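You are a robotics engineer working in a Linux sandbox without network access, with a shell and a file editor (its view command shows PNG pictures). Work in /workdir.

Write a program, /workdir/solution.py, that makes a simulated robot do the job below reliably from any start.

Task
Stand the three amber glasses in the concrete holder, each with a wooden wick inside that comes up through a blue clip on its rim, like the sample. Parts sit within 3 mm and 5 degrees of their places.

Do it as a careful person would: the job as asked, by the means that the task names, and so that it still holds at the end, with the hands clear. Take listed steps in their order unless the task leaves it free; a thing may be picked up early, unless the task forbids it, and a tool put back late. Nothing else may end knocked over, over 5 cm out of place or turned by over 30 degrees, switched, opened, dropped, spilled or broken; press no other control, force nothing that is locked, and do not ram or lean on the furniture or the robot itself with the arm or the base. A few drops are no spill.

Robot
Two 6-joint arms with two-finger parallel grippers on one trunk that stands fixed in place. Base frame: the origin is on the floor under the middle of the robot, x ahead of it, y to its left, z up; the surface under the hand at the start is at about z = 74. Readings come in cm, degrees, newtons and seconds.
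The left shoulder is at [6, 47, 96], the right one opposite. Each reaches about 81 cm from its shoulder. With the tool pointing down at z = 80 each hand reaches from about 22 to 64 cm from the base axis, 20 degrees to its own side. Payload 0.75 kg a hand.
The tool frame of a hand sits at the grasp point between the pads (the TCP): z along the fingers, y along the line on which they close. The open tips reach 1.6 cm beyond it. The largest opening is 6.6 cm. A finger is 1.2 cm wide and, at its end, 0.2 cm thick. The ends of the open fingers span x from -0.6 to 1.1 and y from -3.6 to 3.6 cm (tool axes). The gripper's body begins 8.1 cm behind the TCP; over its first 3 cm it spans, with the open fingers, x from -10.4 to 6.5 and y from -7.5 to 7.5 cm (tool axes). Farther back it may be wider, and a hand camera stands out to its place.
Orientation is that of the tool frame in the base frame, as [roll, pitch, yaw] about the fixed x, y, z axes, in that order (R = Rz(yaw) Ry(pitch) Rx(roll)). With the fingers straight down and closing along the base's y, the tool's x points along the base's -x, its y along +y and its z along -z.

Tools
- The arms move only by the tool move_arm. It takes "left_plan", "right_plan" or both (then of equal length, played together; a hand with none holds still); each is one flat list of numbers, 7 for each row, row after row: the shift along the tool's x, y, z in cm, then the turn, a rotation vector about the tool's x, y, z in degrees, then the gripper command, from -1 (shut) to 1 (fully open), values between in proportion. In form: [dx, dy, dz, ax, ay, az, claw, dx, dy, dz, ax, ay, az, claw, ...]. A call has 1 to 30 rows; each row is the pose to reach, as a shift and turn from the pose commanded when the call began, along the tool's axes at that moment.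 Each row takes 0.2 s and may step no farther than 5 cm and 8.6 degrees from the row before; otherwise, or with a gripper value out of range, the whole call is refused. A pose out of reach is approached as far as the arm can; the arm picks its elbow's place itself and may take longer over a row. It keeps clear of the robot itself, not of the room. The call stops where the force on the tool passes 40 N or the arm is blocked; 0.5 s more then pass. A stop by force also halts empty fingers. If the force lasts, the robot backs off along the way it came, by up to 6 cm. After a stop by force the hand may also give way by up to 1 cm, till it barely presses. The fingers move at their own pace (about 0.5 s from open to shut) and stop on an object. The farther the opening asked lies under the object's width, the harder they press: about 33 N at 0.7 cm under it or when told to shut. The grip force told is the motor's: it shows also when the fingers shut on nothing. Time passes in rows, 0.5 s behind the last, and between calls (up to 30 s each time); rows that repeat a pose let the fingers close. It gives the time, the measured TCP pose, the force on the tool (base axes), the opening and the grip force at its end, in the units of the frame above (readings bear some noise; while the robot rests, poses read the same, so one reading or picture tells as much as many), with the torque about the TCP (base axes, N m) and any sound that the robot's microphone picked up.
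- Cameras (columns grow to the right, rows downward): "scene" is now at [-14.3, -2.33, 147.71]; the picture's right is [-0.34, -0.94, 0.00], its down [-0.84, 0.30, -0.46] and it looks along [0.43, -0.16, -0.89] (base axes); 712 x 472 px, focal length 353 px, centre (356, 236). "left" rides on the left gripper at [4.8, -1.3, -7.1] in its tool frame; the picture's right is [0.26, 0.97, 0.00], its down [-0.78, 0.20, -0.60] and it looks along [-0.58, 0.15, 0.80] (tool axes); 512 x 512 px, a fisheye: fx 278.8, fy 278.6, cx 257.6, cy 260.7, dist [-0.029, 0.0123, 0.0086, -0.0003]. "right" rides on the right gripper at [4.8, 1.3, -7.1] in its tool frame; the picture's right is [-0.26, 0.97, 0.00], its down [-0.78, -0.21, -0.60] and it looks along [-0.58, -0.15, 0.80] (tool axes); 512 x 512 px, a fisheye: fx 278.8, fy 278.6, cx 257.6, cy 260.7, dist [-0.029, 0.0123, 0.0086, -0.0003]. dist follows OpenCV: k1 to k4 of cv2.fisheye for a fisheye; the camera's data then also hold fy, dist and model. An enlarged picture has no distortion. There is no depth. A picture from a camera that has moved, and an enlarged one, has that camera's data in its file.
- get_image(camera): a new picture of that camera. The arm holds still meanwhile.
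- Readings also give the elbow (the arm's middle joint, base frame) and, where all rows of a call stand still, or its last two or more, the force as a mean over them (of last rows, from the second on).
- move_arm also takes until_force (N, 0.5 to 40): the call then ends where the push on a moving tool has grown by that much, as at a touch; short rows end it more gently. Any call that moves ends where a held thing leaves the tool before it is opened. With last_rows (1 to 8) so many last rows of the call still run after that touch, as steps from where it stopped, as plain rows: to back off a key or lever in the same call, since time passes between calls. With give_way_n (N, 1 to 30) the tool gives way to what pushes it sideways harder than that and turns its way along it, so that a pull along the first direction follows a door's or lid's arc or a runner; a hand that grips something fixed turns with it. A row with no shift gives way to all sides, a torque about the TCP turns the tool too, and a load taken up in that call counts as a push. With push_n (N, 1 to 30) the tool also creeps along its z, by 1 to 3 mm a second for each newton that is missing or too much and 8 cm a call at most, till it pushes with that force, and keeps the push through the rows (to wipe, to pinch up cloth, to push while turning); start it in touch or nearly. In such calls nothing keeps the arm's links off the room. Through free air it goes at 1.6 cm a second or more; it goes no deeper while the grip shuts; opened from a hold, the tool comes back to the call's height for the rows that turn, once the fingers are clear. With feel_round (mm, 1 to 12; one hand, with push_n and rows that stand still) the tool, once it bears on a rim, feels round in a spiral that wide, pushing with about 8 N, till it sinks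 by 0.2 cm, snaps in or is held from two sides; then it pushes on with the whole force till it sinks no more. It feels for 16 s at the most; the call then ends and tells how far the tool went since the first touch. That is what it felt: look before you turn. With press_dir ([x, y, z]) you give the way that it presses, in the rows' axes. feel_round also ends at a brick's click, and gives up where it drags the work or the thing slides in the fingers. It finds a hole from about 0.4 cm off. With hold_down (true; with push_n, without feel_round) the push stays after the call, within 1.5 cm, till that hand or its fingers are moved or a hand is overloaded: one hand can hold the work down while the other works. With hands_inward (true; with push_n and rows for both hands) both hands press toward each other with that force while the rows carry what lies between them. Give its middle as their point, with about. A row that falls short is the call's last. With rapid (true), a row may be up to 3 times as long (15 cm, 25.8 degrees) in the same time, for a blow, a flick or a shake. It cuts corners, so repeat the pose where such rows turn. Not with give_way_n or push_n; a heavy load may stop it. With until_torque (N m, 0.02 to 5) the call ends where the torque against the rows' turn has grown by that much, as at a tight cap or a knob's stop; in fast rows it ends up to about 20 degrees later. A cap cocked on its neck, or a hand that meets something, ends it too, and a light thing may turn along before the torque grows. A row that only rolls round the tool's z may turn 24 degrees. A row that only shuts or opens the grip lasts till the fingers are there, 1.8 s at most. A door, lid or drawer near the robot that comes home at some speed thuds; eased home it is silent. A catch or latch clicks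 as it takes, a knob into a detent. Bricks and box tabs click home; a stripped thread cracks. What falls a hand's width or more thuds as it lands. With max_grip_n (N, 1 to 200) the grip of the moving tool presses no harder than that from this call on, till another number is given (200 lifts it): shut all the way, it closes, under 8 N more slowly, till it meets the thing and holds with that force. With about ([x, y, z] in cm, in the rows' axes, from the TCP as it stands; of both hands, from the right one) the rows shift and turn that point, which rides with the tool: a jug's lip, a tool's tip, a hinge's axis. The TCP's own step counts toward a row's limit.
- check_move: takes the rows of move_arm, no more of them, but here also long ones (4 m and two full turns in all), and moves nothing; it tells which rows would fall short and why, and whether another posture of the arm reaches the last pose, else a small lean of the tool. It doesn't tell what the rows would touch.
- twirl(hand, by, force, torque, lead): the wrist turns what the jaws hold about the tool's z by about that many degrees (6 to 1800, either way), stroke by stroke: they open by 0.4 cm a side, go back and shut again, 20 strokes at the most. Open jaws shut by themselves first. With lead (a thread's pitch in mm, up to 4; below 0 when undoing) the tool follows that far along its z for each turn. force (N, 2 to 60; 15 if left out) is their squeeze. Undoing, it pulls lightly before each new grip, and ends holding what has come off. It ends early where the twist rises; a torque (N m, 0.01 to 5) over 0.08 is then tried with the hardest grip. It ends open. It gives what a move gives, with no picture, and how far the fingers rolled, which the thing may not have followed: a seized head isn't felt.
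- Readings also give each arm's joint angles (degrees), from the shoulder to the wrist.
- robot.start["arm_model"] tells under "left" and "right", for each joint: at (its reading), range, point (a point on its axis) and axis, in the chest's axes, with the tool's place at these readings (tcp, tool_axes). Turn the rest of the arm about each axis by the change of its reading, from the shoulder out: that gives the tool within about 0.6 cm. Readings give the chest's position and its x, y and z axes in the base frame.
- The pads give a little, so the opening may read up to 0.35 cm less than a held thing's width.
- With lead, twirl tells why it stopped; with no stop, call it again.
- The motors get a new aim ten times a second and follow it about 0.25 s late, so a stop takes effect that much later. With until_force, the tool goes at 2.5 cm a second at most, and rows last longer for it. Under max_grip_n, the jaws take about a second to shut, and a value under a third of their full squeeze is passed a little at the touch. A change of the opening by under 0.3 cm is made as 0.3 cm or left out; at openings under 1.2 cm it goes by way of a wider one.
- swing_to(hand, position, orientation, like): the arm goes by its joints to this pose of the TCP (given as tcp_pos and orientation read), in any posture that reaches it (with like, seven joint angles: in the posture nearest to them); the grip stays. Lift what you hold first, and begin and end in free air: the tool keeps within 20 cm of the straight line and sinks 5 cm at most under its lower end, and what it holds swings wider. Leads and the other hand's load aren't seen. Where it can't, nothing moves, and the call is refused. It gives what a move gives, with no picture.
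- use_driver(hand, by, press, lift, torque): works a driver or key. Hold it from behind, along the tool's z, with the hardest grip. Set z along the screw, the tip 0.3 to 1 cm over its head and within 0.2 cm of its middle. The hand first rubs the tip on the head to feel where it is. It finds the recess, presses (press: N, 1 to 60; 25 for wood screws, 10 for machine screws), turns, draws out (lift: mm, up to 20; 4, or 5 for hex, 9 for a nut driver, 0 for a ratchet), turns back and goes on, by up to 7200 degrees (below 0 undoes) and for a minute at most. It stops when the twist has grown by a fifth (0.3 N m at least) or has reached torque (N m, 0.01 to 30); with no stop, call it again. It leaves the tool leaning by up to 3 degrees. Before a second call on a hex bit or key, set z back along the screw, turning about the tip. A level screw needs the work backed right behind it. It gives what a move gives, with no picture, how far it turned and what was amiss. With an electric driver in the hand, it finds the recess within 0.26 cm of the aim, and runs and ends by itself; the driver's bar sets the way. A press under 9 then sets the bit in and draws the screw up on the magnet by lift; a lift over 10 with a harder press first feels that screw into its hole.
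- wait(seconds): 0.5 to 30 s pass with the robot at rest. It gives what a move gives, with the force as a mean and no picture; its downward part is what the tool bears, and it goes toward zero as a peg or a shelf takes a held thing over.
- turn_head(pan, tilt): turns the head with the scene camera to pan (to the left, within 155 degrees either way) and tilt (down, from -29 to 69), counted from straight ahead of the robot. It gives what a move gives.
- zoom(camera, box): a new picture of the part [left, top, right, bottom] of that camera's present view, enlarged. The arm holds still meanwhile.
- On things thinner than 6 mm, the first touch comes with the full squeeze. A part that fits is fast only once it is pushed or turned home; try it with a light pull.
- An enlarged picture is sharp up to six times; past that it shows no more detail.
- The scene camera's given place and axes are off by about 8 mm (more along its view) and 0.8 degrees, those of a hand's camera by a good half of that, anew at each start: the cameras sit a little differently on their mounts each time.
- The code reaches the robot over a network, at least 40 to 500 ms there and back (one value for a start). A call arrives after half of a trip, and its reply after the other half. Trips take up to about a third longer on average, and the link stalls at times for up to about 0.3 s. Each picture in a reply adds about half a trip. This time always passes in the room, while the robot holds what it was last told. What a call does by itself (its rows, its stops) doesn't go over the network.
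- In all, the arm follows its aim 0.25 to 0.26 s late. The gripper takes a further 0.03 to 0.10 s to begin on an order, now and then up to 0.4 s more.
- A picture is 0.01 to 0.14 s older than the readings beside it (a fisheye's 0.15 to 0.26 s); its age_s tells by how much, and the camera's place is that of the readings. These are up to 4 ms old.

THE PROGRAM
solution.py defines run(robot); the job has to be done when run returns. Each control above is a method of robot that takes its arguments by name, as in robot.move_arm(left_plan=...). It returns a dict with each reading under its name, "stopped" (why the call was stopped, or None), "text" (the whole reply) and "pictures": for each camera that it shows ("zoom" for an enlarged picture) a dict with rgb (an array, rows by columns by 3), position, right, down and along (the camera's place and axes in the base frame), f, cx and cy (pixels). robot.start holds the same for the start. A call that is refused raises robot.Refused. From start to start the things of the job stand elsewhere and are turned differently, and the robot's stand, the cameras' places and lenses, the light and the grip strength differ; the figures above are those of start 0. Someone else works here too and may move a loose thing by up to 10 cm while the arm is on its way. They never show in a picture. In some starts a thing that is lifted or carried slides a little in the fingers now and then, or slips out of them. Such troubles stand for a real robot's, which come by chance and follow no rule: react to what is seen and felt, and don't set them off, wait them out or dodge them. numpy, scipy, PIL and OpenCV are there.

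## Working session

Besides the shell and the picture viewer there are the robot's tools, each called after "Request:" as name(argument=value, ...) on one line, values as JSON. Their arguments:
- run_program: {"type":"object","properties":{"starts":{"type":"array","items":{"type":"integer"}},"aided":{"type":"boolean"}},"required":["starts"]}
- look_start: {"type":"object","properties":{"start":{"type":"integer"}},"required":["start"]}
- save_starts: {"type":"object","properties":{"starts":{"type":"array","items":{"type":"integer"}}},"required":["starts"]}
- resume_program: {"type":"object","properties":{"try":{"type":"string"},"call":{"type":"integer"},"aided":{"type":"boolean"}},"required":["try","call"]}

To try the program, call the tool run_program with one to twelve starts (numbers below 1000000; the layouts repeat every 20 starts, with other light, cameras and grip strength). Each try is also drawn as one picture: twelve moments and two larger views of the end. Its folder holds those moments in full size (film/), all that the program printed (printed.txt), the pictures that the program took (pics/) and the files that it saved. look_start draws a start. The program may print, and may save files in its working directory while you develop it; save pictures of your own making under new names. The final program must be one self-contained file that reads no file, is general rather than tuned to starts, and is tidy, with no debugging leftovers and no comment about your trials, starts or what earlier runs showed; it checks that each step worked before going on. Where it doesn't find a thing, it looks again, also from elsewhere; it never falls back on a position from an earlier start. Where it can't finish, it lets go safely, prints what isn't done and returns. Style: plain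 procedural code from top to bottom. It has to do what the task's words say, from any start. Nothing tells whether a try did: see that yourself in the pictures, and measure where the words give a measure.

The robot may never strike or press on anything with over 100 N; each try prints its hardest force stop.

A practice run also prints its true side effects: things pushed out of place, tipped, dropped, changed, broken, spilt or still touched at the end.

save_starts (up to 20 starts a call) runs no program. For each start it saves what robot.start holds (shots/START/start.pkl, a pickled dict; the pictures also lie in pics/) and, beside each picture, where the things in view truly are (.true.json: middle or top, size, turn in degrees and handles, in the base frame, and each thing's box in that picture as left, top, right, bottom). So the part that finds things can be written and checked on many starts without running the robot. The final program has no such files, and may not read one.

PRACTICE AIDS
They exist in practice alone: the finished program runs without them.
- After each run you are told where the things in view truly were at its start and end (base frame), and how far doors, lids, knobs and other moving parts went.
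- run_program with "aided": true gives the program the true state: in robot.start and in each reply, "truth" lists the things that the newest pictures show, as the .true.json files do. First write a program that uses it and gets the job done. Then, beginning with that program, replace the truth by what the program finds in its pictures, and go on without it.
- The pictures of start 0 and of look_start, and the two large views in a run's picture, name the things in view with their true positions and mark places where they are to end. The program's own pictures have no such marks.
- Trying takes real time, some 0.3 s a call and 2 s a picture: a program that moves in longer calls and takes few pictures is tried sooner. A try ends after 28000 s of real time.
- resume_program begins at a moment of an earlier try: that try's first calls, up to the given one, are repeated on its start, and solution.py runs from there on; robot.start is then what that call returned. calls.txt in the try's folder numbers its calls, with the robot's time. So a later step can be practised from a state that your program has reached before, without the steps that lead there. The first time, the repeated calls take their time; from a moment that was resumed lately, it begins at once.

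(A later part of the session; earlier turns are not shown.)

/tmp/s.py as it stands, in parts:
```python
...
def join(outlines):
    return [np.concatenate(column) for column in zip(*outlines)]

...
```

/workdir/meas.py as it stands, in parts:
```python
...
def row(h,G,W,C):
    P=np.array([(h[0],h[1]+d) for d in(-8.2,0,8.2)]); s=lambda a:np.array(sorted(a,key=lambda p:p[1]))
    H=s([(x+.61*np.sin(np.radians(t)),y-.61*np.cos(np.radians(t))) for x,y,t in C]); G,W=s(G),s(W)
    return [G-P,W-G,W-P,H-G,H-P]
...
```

Request:
run_program(starts=[3410,3411,3412,3413,3414,3415,3416,3417,3418,3419])

```text
start 3410: the program ran to its end; ended at 761 s after 290 calls; force stops 0; side effects: none; picture: runs/032_start3410/film.png
truly, at the start (base frame, cm): amber glass middle [33.6, 37.3, 76.9], turned -165.0 degrees; wooden wick middle [50.2, -15.1, 79.4], turned -92.0 degrees; blue centring clip middle [36.0, -7.6, 75.1], turned 60.0 degrees; amber glass middle [28.5, 14.1, 76.9], turned 89.0 degrees; wooden wick middle [49.4, -19.2, 79.4], turned -112.0 degrees; blue centring clip middle [35.2, -16.9, 75.1], turned 66.0 degrees; amber glass middle [34.4, 22.6, 76.9], turned 19.0 degrees; wooden wick middle [48.7, -23.3, 79.4], turned -85.0 degrees; blue centring clip middle [39.8, -32.8, 75.1], turned 170.0 degrees; grey concrete holder middle [45.5, 3.0, 75.1], turned -90.0 degrees; glued sample middle [44.6, 31.4, 79.5], turned -91.0 degrees; wick rack middle [49.4, -19.2, 74.9], turned -100.0 degrees; green felt pad middle [58.0, 15.0, 75.1]; desk socket switch middle [57.3, -25.5, 77.0], turned to 12.0 degrees (shut -12.0, open 12.0); warming table plug middle [57.6, -29.7, 78.0], turned 90.0 degrees; black bottle cap middle [66.0, 21.0, 83.2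], turned 74.0 degrees
truly, at the end (base frame, cm): amber glass middle [45.5, 11.3, 78.1], turned 165.0 degrees; wooden wick middle [45.5, 3.1, 80.4], turned -131.0 degrees; blue centring clip middle [46.0, 11.7, 81.3], turned -40.0 degrees; amber glass middle [45.5, -5.1, 78.1], turned 69.0 degrees; wooden wick middle [45.5, -5.2, 80.4], turned -130.0 degrees; blue centring clip middle [45.0, 3.6, 81.3], turned 49.0 degrees; amber glass middle [45.4, 3.1, 78.1], turned 8.0 degrees; wooden wick middle [45.5, 11.3, 80.4], turned -40.0 degrees; blue centring clip middle [45.9, -5.6, 81.3], turned -131.0 degrees; glued sample middle [44.6, 31.4, 79.5], turned -91.0 degrees; warming table plug middle [57.6, -29.7, 78.0], turned 90.0 degrees; gift box lid middle [60.0, 34.5, 77.1], turned 86.0 degrees; desk socket switch middle [57.3, -25.5, 77.0], turned to 12.0 degrees (shut -12.0, open 12.0); brown gift box middle [60.0, 34.5, 75.7], turned 86.0 degrees; wick rack middle [49.2, -19.4, 74.9], turned -99.0 degrees; black bottle cap middle [66.0, 21.0, 83.2], turned 74.0 degrees
truly, parts that move: desk socket switch turns from -12 (shut) to 12 (open) degrees: 12 at the start, 12 to 12 on the way, 12 at the end; brown clothes peg jaw turns from 0 (shut) to 12 (open) degrees: -0 at the start, -0 to -0 on the way, -0 at the end; scale tare key slides from 0 (shut) to 2 (open) mm: -0 at the start, -0 to -0 on the way, -0 at the end; scale power key slides from 0 (shut) to 2 (open) mm: -0 at the start, -0 to -0 on the way, -0 at the end

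start 3411: the program ran to its end; ended at 862 s after 349 calls; force stops 0; side effects: none; picture: runs/032_start3411/film.png
truly, at the start (base frame, cm): amber glass middle [54.1, 26.9, 76.9], turned -108.0 degrees; wooden wick middle [44.6, -15.3, 79.4], turned -89.0 degrees; blue centring clip middle [37.0, -3.3, 75.1], turned -171.0 degrees; amber glass middle [33.5, 35.7, 76.9], turned -86.0 degrees; wooden wick middle [44.1, -19.4, 79.4], turned -109.0 degrees; blue centring clip middle [39.7, 23.8, 75.1], turned -46.0 degrees; amber glass middle [41.8, 13.5, 76.9], turned -101.0 degrees; wooden wick middle [43.6, -23.6, 79.4], turned -82.0 degrees; blue centring clip middle [39.5, 4.4, 75.1], turned 1.0 degrees; wick rack middle [44.1, -19.4, 74.9], turned -97.0 degrees; glued sample middle [44.4, 40.6, 79.5], turned -66.0 degrees; grey concrete holder middle [50.5, 8.0, 75.1], turned -90.0 degrees; green felt pad middle [63.0, 20.0, 75.1]; desk socket switch middle [62.3, -20.5, 77.0], turned to 12.0 degrees (shut -12.0, open 12.0); warming table plug middle [62.6, -24.7, 78.0], turned 90.0 degrees; black bottle cap middle [71.0, 26.0, 83.2], turned 74.0 degrees
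truly, at the end (base frame, cm): amber glass middle [50.4, 16.2, 78.1], turned -98.0 degrees; wooden wick middle [50.7, 8.0, 80.4], turned -39.0 degrees; blue centring clip middle [50.8, -0.7, 81.3], turned -131.0 degrees; amber glass middle [50.6, 8.0, 78.1], turned -125.0 degrees; wooden wick middle [50.5, -0.2, 80.5], turned -129.0 degrees; blue centring clip middle [51.0, 8.6, 81.3], turned -40.0 degrees; amber glass middle [50.4, -0.3, 78.1], turned -120.0 degrees; wooden wick middle [50.5, 16.1, 80.4], turned -40.0 degrees; blue centring clip middle [50.8, 16.6, 81.3], turned -40.0 degrees; glued sample middle [44.4, 40.6, 79.5], turned -66.0 degrees; wick rack middle [43.7, -19.7, 74.9], turned -97.0 degrees; gift box lid middle [65.0, 39.5, 77.1], turned 86.0 degrees; warming table plug middle [62.6, -24.7, 78.0], turned 90.0 degrees; brown gift box middle [65.0, 39.5, 75.7], turned 86.0 degrees; desk socket switch middle [62.3, -20.5, 77.0], turned to 12.0 degrees (shut -12.0, open 12.0)
truly, parts that move: desk socket switch turns from -12 (shut) to 12 (open) degrees: 12 at the start, 12 to 12 on the way, 12 at the end; brown clothes peg jaw turns from 0 (shut) to 12 (open) degrees: -0 at the start, -0 to -0 on the way, -0 at the end

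start 3412: the program ran to its end; ended at 991 s after 385 calls; force stops 0; side effects: none; picture: runs/032_start3412/film.png
truly, at the start (base frame, cm): amber glass middle [53.8, 30.2, 76.9], turned -90.0 degrees; wooden wick middle [50.8, -7.7, 79.4], turned -64.0 degrees; blue centring clip middle [46.8, 3.2, 75.1], turned 102.0 degrees; amber glass middle [44.4, 24.3, 76.9], turned -32.0 degrees; wooden wick middle [52.1, -11.7, 79.4], turned -84.0 degrees; blue centring clip middle [41.4, -5.7, 75.1], turned 174.0 degrees; amber glass middle [42.7, 44.1, 76.9], turned 122.0 degrees; wooden wick middle [53.4, -15.7, 79.4], turned -57.0 degrees; blue centring clip middle [48.8, -26.1, 75.1], turned -107.0 degrees; wick rack middle [52.1, -11.7, 74.9], turned -72.0 degrees; grey concrete holder middle [55.5, 13.0, 75.1], turned -90.0 degrees; glued sample middle [54.2, 41.5, 79.5], turned -87.0 degrees; desk socket switch middle [67.3, -15.5, 77.0], turned to 12.0 degrees (shut -12.0, open 12.0); warming table plug middle [67.6, -19.7, 78.0], turned 90.0 degrees; green felt pad middle [68.0, 25.0, 75.1]
truly, at the end (base frame, cm): amber glass middle [55.4, 21.3, 78.1], turned -90.0 degrees; wooden wick middle [55.4, 21.3, 80.4], turned -29.0 degrees; blue centring clip middle [55.0, 4.5, 81.3], turned 141.0 degrees; amber glass middle [55.4, 4.9, 78.1], turned -13.0 degrees; wooden wick middle [55.5, 4.9, 80.4], turned -39.0 degrees; blue centring clip middle [55.0, 12.6, 81.3], turned 141.0 degrees; amber glass middle [55.4, 13.0, 78.1], turned 91.0 degrees; wooden wick middle [55.4, 13.0, 80.4], turned 140.0 degrees; blue centring clip middle [55.7, 21.7, 81.3], turned -29.0 degrees; glued sample middle [54.2, 41.5, 79.5], turned -87.0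 degrees; wick rack middle [51.8, -12.0, 74.9], turned -72.0 degrees; gift box lid middle [70.0, 44.5, 77.1], turned 86.0 degrees
truly, parts that move: desk socket switch turns from -12 (shut) to 12 (open) degrees: 12 at the start, 12 to 12 on the way, 12 at the end; brown clothes peg jaw turns from 0 (shut) to 12 (open) degrees: -0 at the start, -0 to -0 on the way, -0 at the end

start 3413: the program ran to its end; ended at 877 s after 359 calls; force stops 0; side effects: none; picture: runs/032_start3413/film.png
truly, at the start (base frame, cm): amber glass middle [53.7, 27.3, 76.9], turned -112.0 degrees; wooden wick middle [56.2, -14.4, 79.4], turned -82.0 degrees; blue centring clip middle [42.7, -25.4, 75.1], turned 80.0 degrees; amber glass middle [46.8, 6.1, 76.9], turned 162.0 degrees; wooden wick middle [56.2, -18.6, 79.4], turned -102.0 degrees; blue centring clip middle [44.6, -3.7, 75.1], turned -93.0 degrees; amber glass middle [38.3, 17.2, 76.9], turned -60.0 degrees; wooden wick middle [56.2, -22.8, 79.4], turned -75.0 degrees; blue centring clip middle [55.6, -31.8, 75.1], turned 40.0 degrees; wick rack middle [56.2, -18.6, 74.9], turned -90.0 degrees; grey concrete holder middle [55.5, 3.0, 75.1], turned -90.0 degrees; desk socket switch middle [67.3, -25.5, 77.0], turned to 12.0 degrees (shut -12.0, open 12.0); warming table plug middle [67.6, -29.7, 78.0], turned 90.0 degrees; glued sample middle [51.3, 37.1, 79.5], turned -97.0 degrees; green felt pad middle [68.0, 15.0, 75.1]
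truly, at the end (base frame, cm): amber glass middle [55.4, 11.2, 78.1], turned 158.0 degrees; wooden wick middle [55.5, 11.3, 80.4], turned -39.0 degrees; blue centring clip middle [55.0, -4.9, 81.3], turned 40.0 degrees; amber glass middle [55.4, -5.2, 78.1], turned 161.0 degrees; wooden wick middle [55.5, -5.2, 80.5], turned -141.0 degrees; blue centring clip middle [56.0, 3.6, 81.3], turned -40.0 degrees; amber glass middle [55.5, 3.1, 78.1], turned -90.0 degrees; wooden wick middle [55.5, 3.1, 80.4], turned -39.0 degrees; blue centring clip middle [55.1, 10.8, 81.3], turned 141.0 degrees; glued sample middle [51.3, 37.1, 79.5], turned -97.0 degrees; wick rack middle [56.0, -18.6, 74.9], turned -90.0 degrees; warming table plug middle [67.6, -29.7, 78.0], turned 90.0 degrees; gift box lid middle [70.0, 34.5, 77.1], turned 86.0 degrees
truly, parts that move: desk socket switch turns from -12 (shut) to 12 (open) degrees: 12 at the start, 12 to 12 on the way, 12 at the end; brown clothes peg jaw turns from 0 (shut) to 12 (open) degrees: -0 at the start, -0 to -0 on the way, -0 at the end; scale tare key slides from 0 (shut) to 2 (open) mm: -0 at the start, -0 to -0 on the way, -0 at the end

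start 3414: the program ran to its end; ended at 840 s after 329 calls; force stops 0; side effects: none; picture: runs/032_start3414/film.png
truly, at the start (base frame, cm): amber glass middle [53.5, 21.8, 76.9], turned -135.0 degrees; wooden wick middle [46.5, -20.1, 79.4], turned -65.0 degrees; blue centring clip middle [40.4, 3.5, 75.1], turned 155.0 degrees; amber glass middle [42.6, 21.8, 76.9], turned -37.0 degrees; wooden wick middle [47.7, -24.1, 79.4], turned -85.0 degrees; blue centring clip middle [39.0, -8.2, 75.1], turned 57.0 degrees; amber glass middle [32.1, 18.7, 76.9], turned 7.0 degrees; wooden wick middle [49.0, -28.1, 79.4], turned -58.0 degrees; blue centring clip middle [36.9, -31.3, 75.1], turned -65.0 degrees; wick rack middle [47.7, -24.1, 74.9], turned -73.0 degrees; grey concrete holder middle [50.5, 3.0, 75.1], turned -90.0 degrees; glued sample middle [44.0, 38.0, 79.5], turned -97.0 degrees; green felt pad middle [63.0, 15.0, 75.1]; desk socket switch middle [62.3, -25.5, 77.0], turned to 12.0 degrees (shut -12.0, open 12.0); warming table plug middle [62.6, -29.7, 78.0], turned 90.0 degrees; black bottle cap middle [71.0, 21.0, 83.2], turned 74.0 degrees
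truly, at the end (base frame, cm): amber glass middle [50.5, 11.3, 78.1], turned -114.0 degrees; wooden wick middle [50.6, 11.2, 80.4], turned -40.0 degrees; blue centring clip middle [50.9, 2.6, 81.3], turned -130.0 degrees; amber glass middle [50.4, -5.1, 78.1], turned -21.0 degrees; wooden wick middle [50.5, -5.1, 80.4], turned -141.0 degrees; blue centring clip middle [50.1, -4.6, 81.3], turned 40.0 degrees; amber glass middle [50.4, 3.0, 78.1], turned -13.0 degrees; wooden wick middle [50.3, 3.1, 80.4], turned 50.0 degrees; blue centring clip middle [51.0, 11.7, 81.3], turned -40.0 degrees; glued sample middle [44.0, 38.0, 79.5], turned -97.0 degrees; wick rack middle [47.3, -24.3, 74.9], turned -72.0 degrees; warming table plug middle [62.6, -29.7, 78.0], turned 90.0 degrees; gift box lid middle [65.0, 34.5, 77.1], turned 86.0 degrees; desk socket switch middle [62.3, -25.5, 77.0], turned to 12.0 degrees (shut -12.0, open 12.0); brown gift box middle [65.0, 34.5, 75.7], turned 86.0 degrees
truly, parts that move: desk socket switch turns from -12 (shut) to 12 (open) degrees: 12 at the start, 12 to 12 on the way, 12 at the end; scale tare key slides from 0 (shut) to 2 (open) mm: -0 at the start, -0 to -0 on the way, -0 at the end; brown clothes peg jaw turns from 0 (shut) to 12 (open) degrees: -0 at the start, -0 to -0 on the way, -0 at the end

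start 3415: the program ran to its end; ended at 847 s after 332 calls; force stops 0; side effects: none; picture: runs/032_start3415/film.png
truly, at the start (base frame, cm): amber glass middle [49.8, 26.3, 76.9], turned 154.0 degrees; wooden wick middle [48.0, -16.2, 79.4], turned -96.0 degrees; blue centring clip middle [40.0, -6.0, 75.1], turned -148.0 degrees; amber glass middle [39.1, 17.0, 76.9], turned -7.0 degrees; wooden wick middle [47.0, -20.3, 79.4], turned -116.0 degrees; blue centring clip middle [43.3, -37.1, 75.1], turned -65.0 degrees; amber glass middle [37.6, 34.0, 76.9], turned -54.0 degrees; wooden wick middle [45.9, -24.3, 79.4], turned -89.0 degrees; blue centring clip middle [38.1, -15.8, 75.1], turned 161.0 degrees; wick rack middle [47.0, -20.3, 74.9], turned -104.0 degrees; grey concrete holder middle [50.5, 3.0, 75.1], turned -90.0 degrees; desk socket switch middle [62.3, -25.5, 77.0], turned to 12.0 degrees (shut -12.0, open 12.0); glued sample middle [51.1, 37.3, 79.5], turned -100.0 degrees; warming table plug middle [62.6, -29.7, 78.0], turned 90.0 degrees; green felt pad middle [63.0, 15.0, 75.1]; black bottle cap middle [71.0, 21.0, 83.2], turned 74.0 degrees
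truly, at the end (base frame, cm): amber glass middle [50.4, 11.3, 78.1], turned 76.0 degrees; wooden wick middle [50.4, 3.0, 80.4], turned -130.0 degrees; blue centring clip middle [50.9, 2.6, 81.3], turned -130.0 degrees; amber glass middle [50.4, -5.1, 78.1], turned 13.0 degrees; wooden wick middle [50.4, -5.0, 80.4], turned -140.0 degrees; blue centring clip middle [50.9, 11.8, 81.3], turned -40.0 degrees; amber glass middle [50.4, 2.9, 78.1], turned -34.0 degrees; wooden wick middle [50.5, 11.4, 80.4], turned -40.0 degrees; blue centring clip middle [50.8, -5.6, 81.3], turned -140.0 degrees; glued sample middle [51.1, 37.3, 79.5], turned -100.0 degrees; wick rack middle [46.6, -20.3, 74.9], turned -104.0 degrees; warming table plug middle [62.6, -29.7, 78.0], turned 90.0 degrees; gift box lid middle [65.0, 34.5, 77.1], turned 86.0 degrees; desk socket switch middle [62.3, -25.5, 77.0], turned to 12.0 degrees (shut -12.0, open 12.0); brown gift box middle [65.0, 34.5, 75.7], turned 86.0 degrees
truly, parts that move: desk socket switch turns from -12 (shut) to 12 (open) degrees: 12 at the start, 12 to 12 on the way, 12 at the end; brown clothes peg jaw turns from 0 (shut) to 12 (open) degrees: -0 at the start, -0 to -0 on the way, -0 at the end; scale tare key slides from 0 (shut) to 2 (open) mm: -0 at the start, -0 to -0 on the way, -0 at the end

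start 3416: the program ran to its end; ended at 1186 s after 501 calls; force stops 0; side effects: none; picture: runs/032_start3416/film.png
truly, at the start (base frame, cm): amber glass middle [43.6, 26.1, 76.9], turned -11.0 degrees; wooden wick middle [47.3, -18.9, 79.4], turned -90.0 degrees; blue centring clip middle [35.4, -15.3, 75.1], turned -18.0 degrees; amber glass middle [33.2, 11.9, 76.9], turned -138.0 degrees; wooden wick middle [46.7, -23.1, 79.4], turned -110.0 degrees; blue centring clip middle [36.2, -0.8, 75.1], turned 134.0 degrees; amber glass middle [31.2, 31.6, 76.9], turned -178.0 degrees; wooden wick middle [46.1, -27.3, 79.4], turned -83.0 degrees; blue centring clip middle [37.2, -25.0, 75.1], turned -179.0 degrees; grey concrete holder middle [45.5, 3.0, 75.1], turned -90.0 degrees; wick rack middle [46.7, -23.1, 74.9], turned -98.0 degrees; glued sample middle [45.2, 36.3, 79.5], turned -96.0 degrees; green felt pad middle [58.0, 15.0, 75.1]; black bottle cap middle [66.0, 21.0, 83.2], turned 74.0 degrees; gift box lid middle [60.0, 34.5, 77.1], turned 86.0 degrees; black bottle cap middle [69.0, 13.0, 83.2], turned 105.0 degrees
truly, at the end (base frame, cm): amber glass middle [45.6, 11.2, 78.1], turned -110.0 degrees; wooden wick middle [45.5, 3.0, 80.4], turned -132.0 degrees; blue centring clip middle [46.1, 11.6, 81.3], turned -40.0 degrees; amber glass middle [45.5, -5.3, 78.1], turned -156.0 degrees; wooden wick middle [45.4, -5.4, 80.4], turned -130.0 degrees; blue centring clip middle [45.2, 3.5, 81.3], turned 48.0 degrees; amber glass middle [45.5, 3.1, 78.1], turned 161.0 degrees; wooden wick middle [45.7, 11.2, 80.4], turned -40.0 degrees; blue centring clip middle [45.9, -5.8, 81.3], turned -135.0 degrees; glued sample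 middle [45.2, 36.3, 79.5], turned -97.0 degrees; wick rack middle [46.4, -23.3, 74.9], turned -98.0 degrees; warming table plug middle [57.6, -29.7, 78.0], turned 90.0 degrees; gift box lid middle [60.0, 34.5, 77.1], turned 86.0 degrees; brown gift box middle [60.0, 34.5, 75.7], turned 86.0 degrees; desk socket switch middle [57.3, -25.5, 77.0], turned to 12.0 degrees (shut -12.0, open 12.0); black bottle cap middle [66.0, 21.0, 83.2], turned 74.0 degrees
truly, parts that move: desk socket switch turns from -12 (shut) to 12 (open) degrees: 12 at the start, 12 to 12 on the way, 12 at the end; brown clothes peg jaw turns from 0 (shut) to 12 (open) degrees: -0 at the start, -0 to -0 on the way, -0 at the end
The left arm did not finish a move: stopped in row 17 (left hand): the held thing left the tool; the commanded pose is now the measured one
The left arm did not finish a move: stopped in row 8 (left hand): the held thing left the tool; the commanded pose is now the measured one

start 3417: the program ran to its end; ended at 787 s after 325 calls; force stops 0; side effects: none; picture: runs/032_start3417/film.png
truly, at the start (base frame, cm): amber glass middle [49.3, 27.5, 76.9], turned -16.0 degrees; wooden wick middle [45.7, -10.4, 79.4], turned -48.0 degrees; blue centring clip middle [36.7, 9.1, 75.1], turned 119.0 degrees; amber glass middle [41.1, 24.5, 76.9], turned -162.0 degrees; wooden wick middle [48.1, -13.8, 79.4], turned -68.0 degrees; blue centring clip middle [40.5, -27.3, 75.1], turned 145.0 degrees; amber glass middle [33.0, 30.1, 76.9], turned -99.0 degrees; wooden wick middle [50.4, -17.3, 79.4], turned -41.0 degrees; blue centring clip middle [40.7, -0.3, 75.1], turned -134.0 degrees; wick rack middle [48.1, -13.8, 74.9], turned -56.0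 degrees; glued sample middle [49.9, 42.2, 79.5], turned -99.0 degrees; grey concrete holder middle [50.5, 8.0, 75.1], turned -90.0 degrees; gift box lid middle [65.0, 39.5, 77.1], turned 86.0 degrees; green felt pad middle [63.0, 20.0, 75.1]; black bottle cap middle [71.0, 26.0, 83.2], turned 74.0 degrees; brown gift box middle [65.0, 39.5, 75.7], turned 86.0 degrees
truly, at the end (base frame, cm): amber glass middle [50.5, 8.1, 78.1], turned 4.0 degrees; wooden wick middle [50.6, 0.0, 80.4], turned -130.0 degrees; blue centring clip middle [50.1, 7.7, 81.3], turned 140.0 degrees; amber glass middle [50.5, -0.1, 78.1], turned 150.0 degrees; wooden wick middle [50.6, 16.1, 80.4], turned -30.0 degrees; blue centring clip middle [51.0, -0.5, 81.3], turned -130.0 degrees; amber glass middle [50.6, 16.2, 78.1], turned -119.0 degrees; wooden wick middle [50.6, 8.0, 80.5], turned 140.0 degrees; blue centring clip middle [50.2, 15.7, 81.3], turned 150.0 degrees; glued sample middle [49.9, 42.2, 79.5], turned -99.0 degrees; gift box lid middle [65.0, 39.5, 77.1], turned 86.0 degrees; brown gift box middle [65.0, 39.5, 75.7], turned 86.0 degrees; warming table plug middle [62.6, -24.7, 78.0], turned 90.0 degrees; wick rack middle [47.8, -14.1, 74.9], turned -57.0 degrees; desk socket switch middle [62.3, -20.5, 77.0], turned to 12.0 degrees (shut -12.0, open 12.0)
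truly, parts that move: desk socket switch turns from -12 (shut) to 12 (open) degrees: 12 at the start, 12 to 12 on the way, 12 at the end; brown clothes peg jaw turns from 0 (shut) to 12 (open) degrees: -0 at the start, -0 to -0 on the way, -0 at the end

start 3418: the program ran to its end; ended at 783 s after 314 calls; force stops 0; side effects: none; picture: runs/032_start3418/film.png
truly, at the start (base frame, cm): amber glass middle [55.9, 22.4, 76.9], turned 64.0 degrees; wooden wick middle [46.2, -15.3, 79.4], turned -68.0 degrees; blue centring clip middle [40.3, 11.8, 75.1], turned 18.0 degrees; amber glass middle [36.6, 28.0, 76.9], turned 4.0 degrees; wooden wick middle [47.2, -19.4, 79.4], turned -88.0 degrees; blue centring clip middle [38.0, -14.4, 75.1], turned 144.0 degrees; amber glass middle [39.5, -1.1, 76.9], turned 125.0 degrees; wooden wick middle [48.2, -23.5, 79.4], turned -61.0 degrees; blue centring clip middle [47.8, -37.4, 75.1], turned 2.0 degrees; wick rack middle [47.2, -19.4, 74.9], turned -76.0 degrees; grey concrete holder middle [50.5, 3.0, 75.1], turned -90.0 degrees; desk socket switch middle [62.3, -25.5, 77.0], turned to 12.0 degrees (shut -12.0, open 12.0); warming table plug middle [62.6, -29.7, 78.0], turned 90.0 degrees
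truly, at the end (base frame, cm): amber glass middle [50.5, 3.1, 78.1], turned 45.0 degrees; wooden wick middle [50.6, 3.1, 80.4], turned -130.0 degrees; blue centring clip middle [50.1, 3.5, 81.3], turned 49.0 degrees; amber glass middle [50.6, 11.2, 78.1], turned -27.0 degrees; wooden wick middle [50.5, -5.1, 80.4], turned -141.0 degrees; blue centring clip middle [50.2, 10.8, 81.3], turned 140.0 degrees; amber glass middle [50.4, -5.2, 78.1], turned 104.0 degrees; wooden wick middle [50.7, 11.2, 80.4], turned -40.0 degrees; blue centring clip middle [50.1, -4.7, 81.3], turned 40.0 degrees; glued sample middle [45.0, 37.8, 79.5], turned -84.0 degrees; wick rack middle [46.7, -19.6, 74.9], turned -76.0 degrees; warming table plug middle [62.6, -29.7, 78.0], turned 90.0 degrees; gift box lid middle [65.0, 34.5, 77.1], turned 86.0 degrees; desk socket switch middle [62.3, -25.5, 77.0], turned to 12.0 degrees (shut -12.0, open 12.0); brown gift box middle [65.0, 34.5, 75.7], turned 86.0 degrees
truly, parts that move: desk socket switch turns from -12 (shut) to 12 (open) degrees: 12 at the start, 12 to 12 on the way, 12 at the end; brown clothes peg jaw turns from 0 (shut) to 12 (open) degrees: -0 at the start, -0 to -0 on the way, -0 at the end

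start 3419: the program ran to its end; ended at 753 s after 323 calls; force stops 0; side effects: none; picture: runs/032_start3419/film.png
truly, at the start (base frame, cm): amber glass middle [45.8, 25.8, 76.9], turned -88.0 degrees; wooden wick middle [37.6, -10.3, 79.4], turned -47.0 degrees; blue centring clip middle [33.1, 26.8, 75.1], turned 30.0 degrees; amber glass middle [33.2, 12.7, 76.9], turned -99.0 degrees; wooden wick middle [40.0, -13.7, 79.4], turned -67.0 degrees; blue centring clip middle [36.5, -29.6, 75.1], turned -5.0 degrees; amber glass middle [32.2, 35.8, 76.9], turned 61.0 degrees; wooden wick middle [42.4, -17.2, 79.4], turned -40.0 degrees; blue centring clip middle [28.9, -18.8, 75.1], turned 54.0 degrees; wick rack middle [40.0, -13.8, 74.9], turned -55.0 degrees; grey concrete holder middle [45.5, 8.0, 75.1], turned -90.0 degrees; glued sample middle [45.4, 42.4, 79.5], turned -88.0 degrees; gift box lid middle [60.0, 39.5, 77.1], turned 86.0 degrees; black bottle cap middle [66.0, 26.0, 83.2], turned 74.0 degrees; brown gift box middle [60.0, 39.5, 75.7], turned 86.0 degrees; desk socket switch middle [57.3, -20.5, 77.0], turned to 12.0 degrees (shut -12.0, open 12.0)
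truly, at the end (base frame, cm): amber glass middle [45.5, 16.3, 78.1], turned -66.0 degrees; wooden wick middle [45.4, 8.0, 80.4], turned -39.0 degrees; blue centring clip middle [45.8, 8.5, 81.3], turned -40.0 degrees; amber glass middle [45.4, -0.1, 78.1], turned -100.0 degrees; wooden wick middle [45.4, -0.2, 80.5], turned -130.0 degrees; blue centring clip middle [45.0, 0.3, 81.3], turned 51.0 degrees; amber glass middle [45.4, 8.1, 78.1], turned 31.0 degrees; wooden wick middle [45.4, 16.2, 80.4], turned 140.0 degrees; blue centring clip middle [45.1, 15.8, 81.3], turned 140.0 degrees; glued sample middle [45.4, 42.4, 79.5], turned -88.0 degrees; gift box lid middle [60.0, 39.5, 77.1], turned 86.0 degrees; warming table plug middle [57.6, -24.7, 78.0], turned 90.0 degrees; brown gift box middle [60.0, 39.5, 75.7], turned 86.0 degrees; wick rack middle [39.7, -14.0, 74.9], turned -55.0 degrees; desk socket switch middle [57.3, -20.5, 77.0], turned to 12.0 degrees (shut -12.0, open 12.0); black bottle cap middle [66.0, 26.0, 83.2], turned 74.0 degrees
truly, parts that move: desk socket switch turns from -12 (shut) to 12 (open) degrees: 12 at the start, 12 to 12 on the way, 12 at the end; brown clothes peg jaw turns from 0 (shut) to 12 (open) degrees: -0 at the start, -0 to -0 on the way, -0 at the end
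```

```bash
cd /workdir && cat > meas2.py <<'EOF'
from meas import *
R={
3410:((45.5,3),[(45.5,11.3),(45.5,-5.1),(45.4,3.1)],[(45.5,3.1),(45.5,-5.2),(45.5,11.3)],[(46.0,11.7,-40),(45.0,3.6,49),(45.9,-5.6,-131)]),
3411:((50.5,8),[(50.4,16.2),(50.6,8.0),(50.4,-0.3)],[(50.7,8.0),(50.5,-0.2),(50.5,16.1)],[(50.8,-0.7,-131),(51.0,8.6,-40),(50.8,16.6,-40)]),
3412:((55.5,13),[(55.4,21.3),(55.4,4.9),(55.4,13.0)],[(55.4,21.3),(55.5,4.9),(55.4,13.0)],[(55.0,4.5,141),(55.0,12.6,141),(55.7,21.7,-29)]),
3413:((55.5,3),[(55.4,11.2),(55.4,-5.2),(55.5,3.1)],[(55.5,11.3),(55.5,-5.2),(55.5,3.1)],[(55.0,-4.9,40),(56.0,3.6,-40),(55.1,10.8,141)]),
3414:((50.5,3),[(50.5,11.3),(50.4,-5.1),(50.4,3.0)],[(50.6,11.2),(50.5,-5.1),(50.3,3.1)],[(50.9,2.6,-130),(50.1,-4.6,40),(51.0,11.7,-40)]),
3415:((50.5,3),[(50.4,11.3),(50.4,-5.1),(50.4,2.9)],[(50.4,3.0),(50.4,-5.0),(50.5,11.4)],[(50.9,2.6,-130),(50.9,11.8,-40),(50.8,-5.6,-140)]),
3416:((45.5,3),[(45.6,11.2),(45.5,-5.3),(45.5,3.1)],[(45.5,3.0),(45.4,-5.4),(45.7,11.2)],[(46.1,11.6,-40),(45.2,3.5,48),(45.9,-5.8,-135)]),
3417:((50.5,8),[(50.5,8.1),(50.5,-0.1),(50.6,16.2)],[(50.6,0.0),(50.6,16.1),(50.6,8.0)],[(50.1,7.7,140),(51.0,-0.5,-130),(50.2,15.7,150)]),
3418:((50.5,3),[(50.5,3.1),(50.6,11.2),(50.4,-5.2)],[(50.6,3.1),(50.5,-5.1),(50.7,11.2)],[(50.1,3.5,49),(50.2,10.8,140),(50.1,-4.7,40)]),
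3419:((45.5,8),[(45.5,16.3),(45.4,-0.1),(45.4,8.1)],[(45.4,8.0),(45.4,-0.2),(45.4,16.2)],[(45.8,8.5,-40),(45.0,0.3,51),(45.1,15.8,140)]),
}
print('mm: glass-pocket | wick-glass | wick-pocket | hub-glass | hub-pocket')
for k,v in R.items(): print(k,' | '.join(' '.join('%.1f'%(10*x) for x in np.linalg.norm(d,axis=1)) for d in row(*v)))
EOF
python3 meas2.py; wc -l runs/032*/printed.txt | tail -12; head -3 runs/032_start3416/calls.txt | cut -c1-200; ls runs/032_start3416/film
```

```text
mm: glass-pocket | wick-glass | wick-pocket | hub-glass | hub-pocket
3410 1.0 1.4 1.0 | 1.0 1.0 0.0 | 0.0 1.0 1.0 | 1.2 1.2 1.3 | 0.6 2.0 1.1
3411 1.4 1.0 1.0 | 1.4 1.0 1.4 | 0.0 2.0 1.0 | 0.6 1.3 0.7 | 1.9 1.7 1.1
3412 1.4 1.0 1.4 | 1.0 0.0 0.0 | 1.0 1.0 1.4 | 0.8 0.8 1.3 | 2.1 1.4 1.0
3413 1.0 1.0 1.0 | 1.0 0.0 1.4 | 0.0 1.0 1.0 | 1.7 1.1 1.1 | 2.0 1.7 0.8
3414 1.4 1.0 1.0 | 1.0 1.4 1.4 | 1.0 2.2 1.0 | 1.0 0.3 1.3 | 1.3 0.7 1.1
3415 1.4 1.4 1.4 | 1.0 1.0 1.4 | 2.2 1.0 2.0 | 0.3 1.0 1.1 | 1.1 0.7 1.3
3416 1.0 1.0 1.0 | 1.4 1.0 1.0 | 2.2 0.0 2.0 | 0.8 1.5 1.3 | 1.7 1.8 2.2
3417 1.0 1.0 1.0 | 1.4 1.4 1.0 | 2.2 1.0 1.4 | 0.3 0.7 1.0 | 1.0 1.7 0.3
3418 1.0 1.0 1.0 | 1.4 1.0 1.0 | 1.0 1.4 2.0 | 1.0 0.6 0.7 | 0.3 1.2 1.1
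3419 1.4 1.4 1.0 | 1.0 1.0 1.4 | 1.0 1.0 1.0 | 0.8 0.7 0.3 | 1.2 1.0 0.7
  0 runs/032_start3410/printed.txt
  0 runs/032_start3411/printed.txt
  0 runs/032_start3412/printed.txt
  0 runs/032_start3413/printed.txt
  0 runs/032_start3414/printed.txt
  0 runs/032_start3415/printed.txt
  2 runs/032_start3416/printed.txt
  0 runs/032_start3417/printed.txt
  0 runs/032_start3418/printed.txt
  0 runs/032_start3419/printed.txt
  2 total
1 0.8 s swing_to
2 4.3 s move_arm
3 5.1 s swing_to
00_0s.png
01_43s.png
02_96s.png
03_141s.png
04_199s.png
05_293s.png
06_370s.png
07_506s.png
08_700s.png
09_870s.png
10_1020s.png
11_1186s.png
```

View /workdir/runs/032_start3416/film.png

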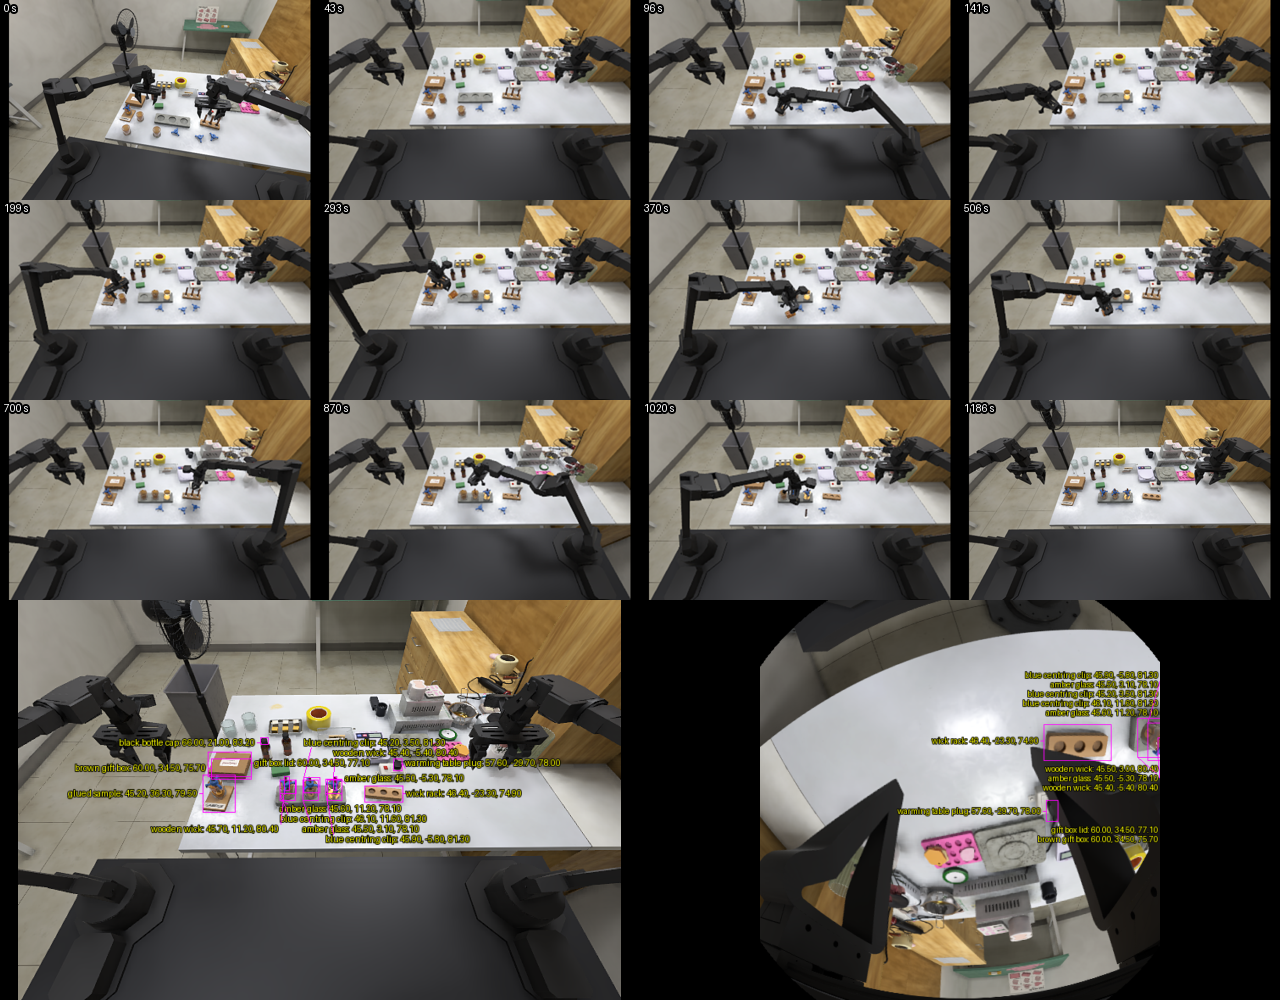

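```bash
cd /workdir && grep -n -v "move_arm$\|get_image$" runs/032_start3416/calls.txt | cut -c1-120 | head -30; ls runs/032_start3416/pics | grep -i "zoom.*png"; md5sum solution.py
```

```text
1:1 0.8 s swing_to
3:3 5.1 s swing_to
5:5 10.0 s turn_head
6:6 10.1 s zoom
7:7 10.1 s zoom
31:31 77.3 s zoom
32:32 77.4 s zoom
93:93 213.1 s swing_to
96:96 219.2 s zoom
97:97 219.3 s zoom
114:114 266.5 s zoom
115:115 266.6 s zoom
132:132 311.8 s zoom
133:133 311.8 s zoom
144:144 338.1 s zoom
145:145 338.1 s zoom
184:184 431.6 s swing_to
187:187 438.4 s zoom
188:188 438.4 s zoom
210:210 494.9 s zoom
211:211 494.9 s zoom
223:223 524.6 s zoom
224:224 524.7 s zoom
459:459 1084.1 s zoom
460:460 1084.2 s zoom
007_zoom.png
008_zoom.png
041_zoom.png
042_zoom.png
121_zoom.png
122_zoom.png
142_zoom.png
143_zoom.png
163_zoom.png
164_zoom.png
176_zoom.png
177_zoom.png
224_zoom.png
225_zoom.png
249_zoom.png
250_zoom.png
263_zoom.png
264_zoom.png
513_zoom.png
514_zoom.png
3fd633564c56439e713a32c043346399  solution.py
```

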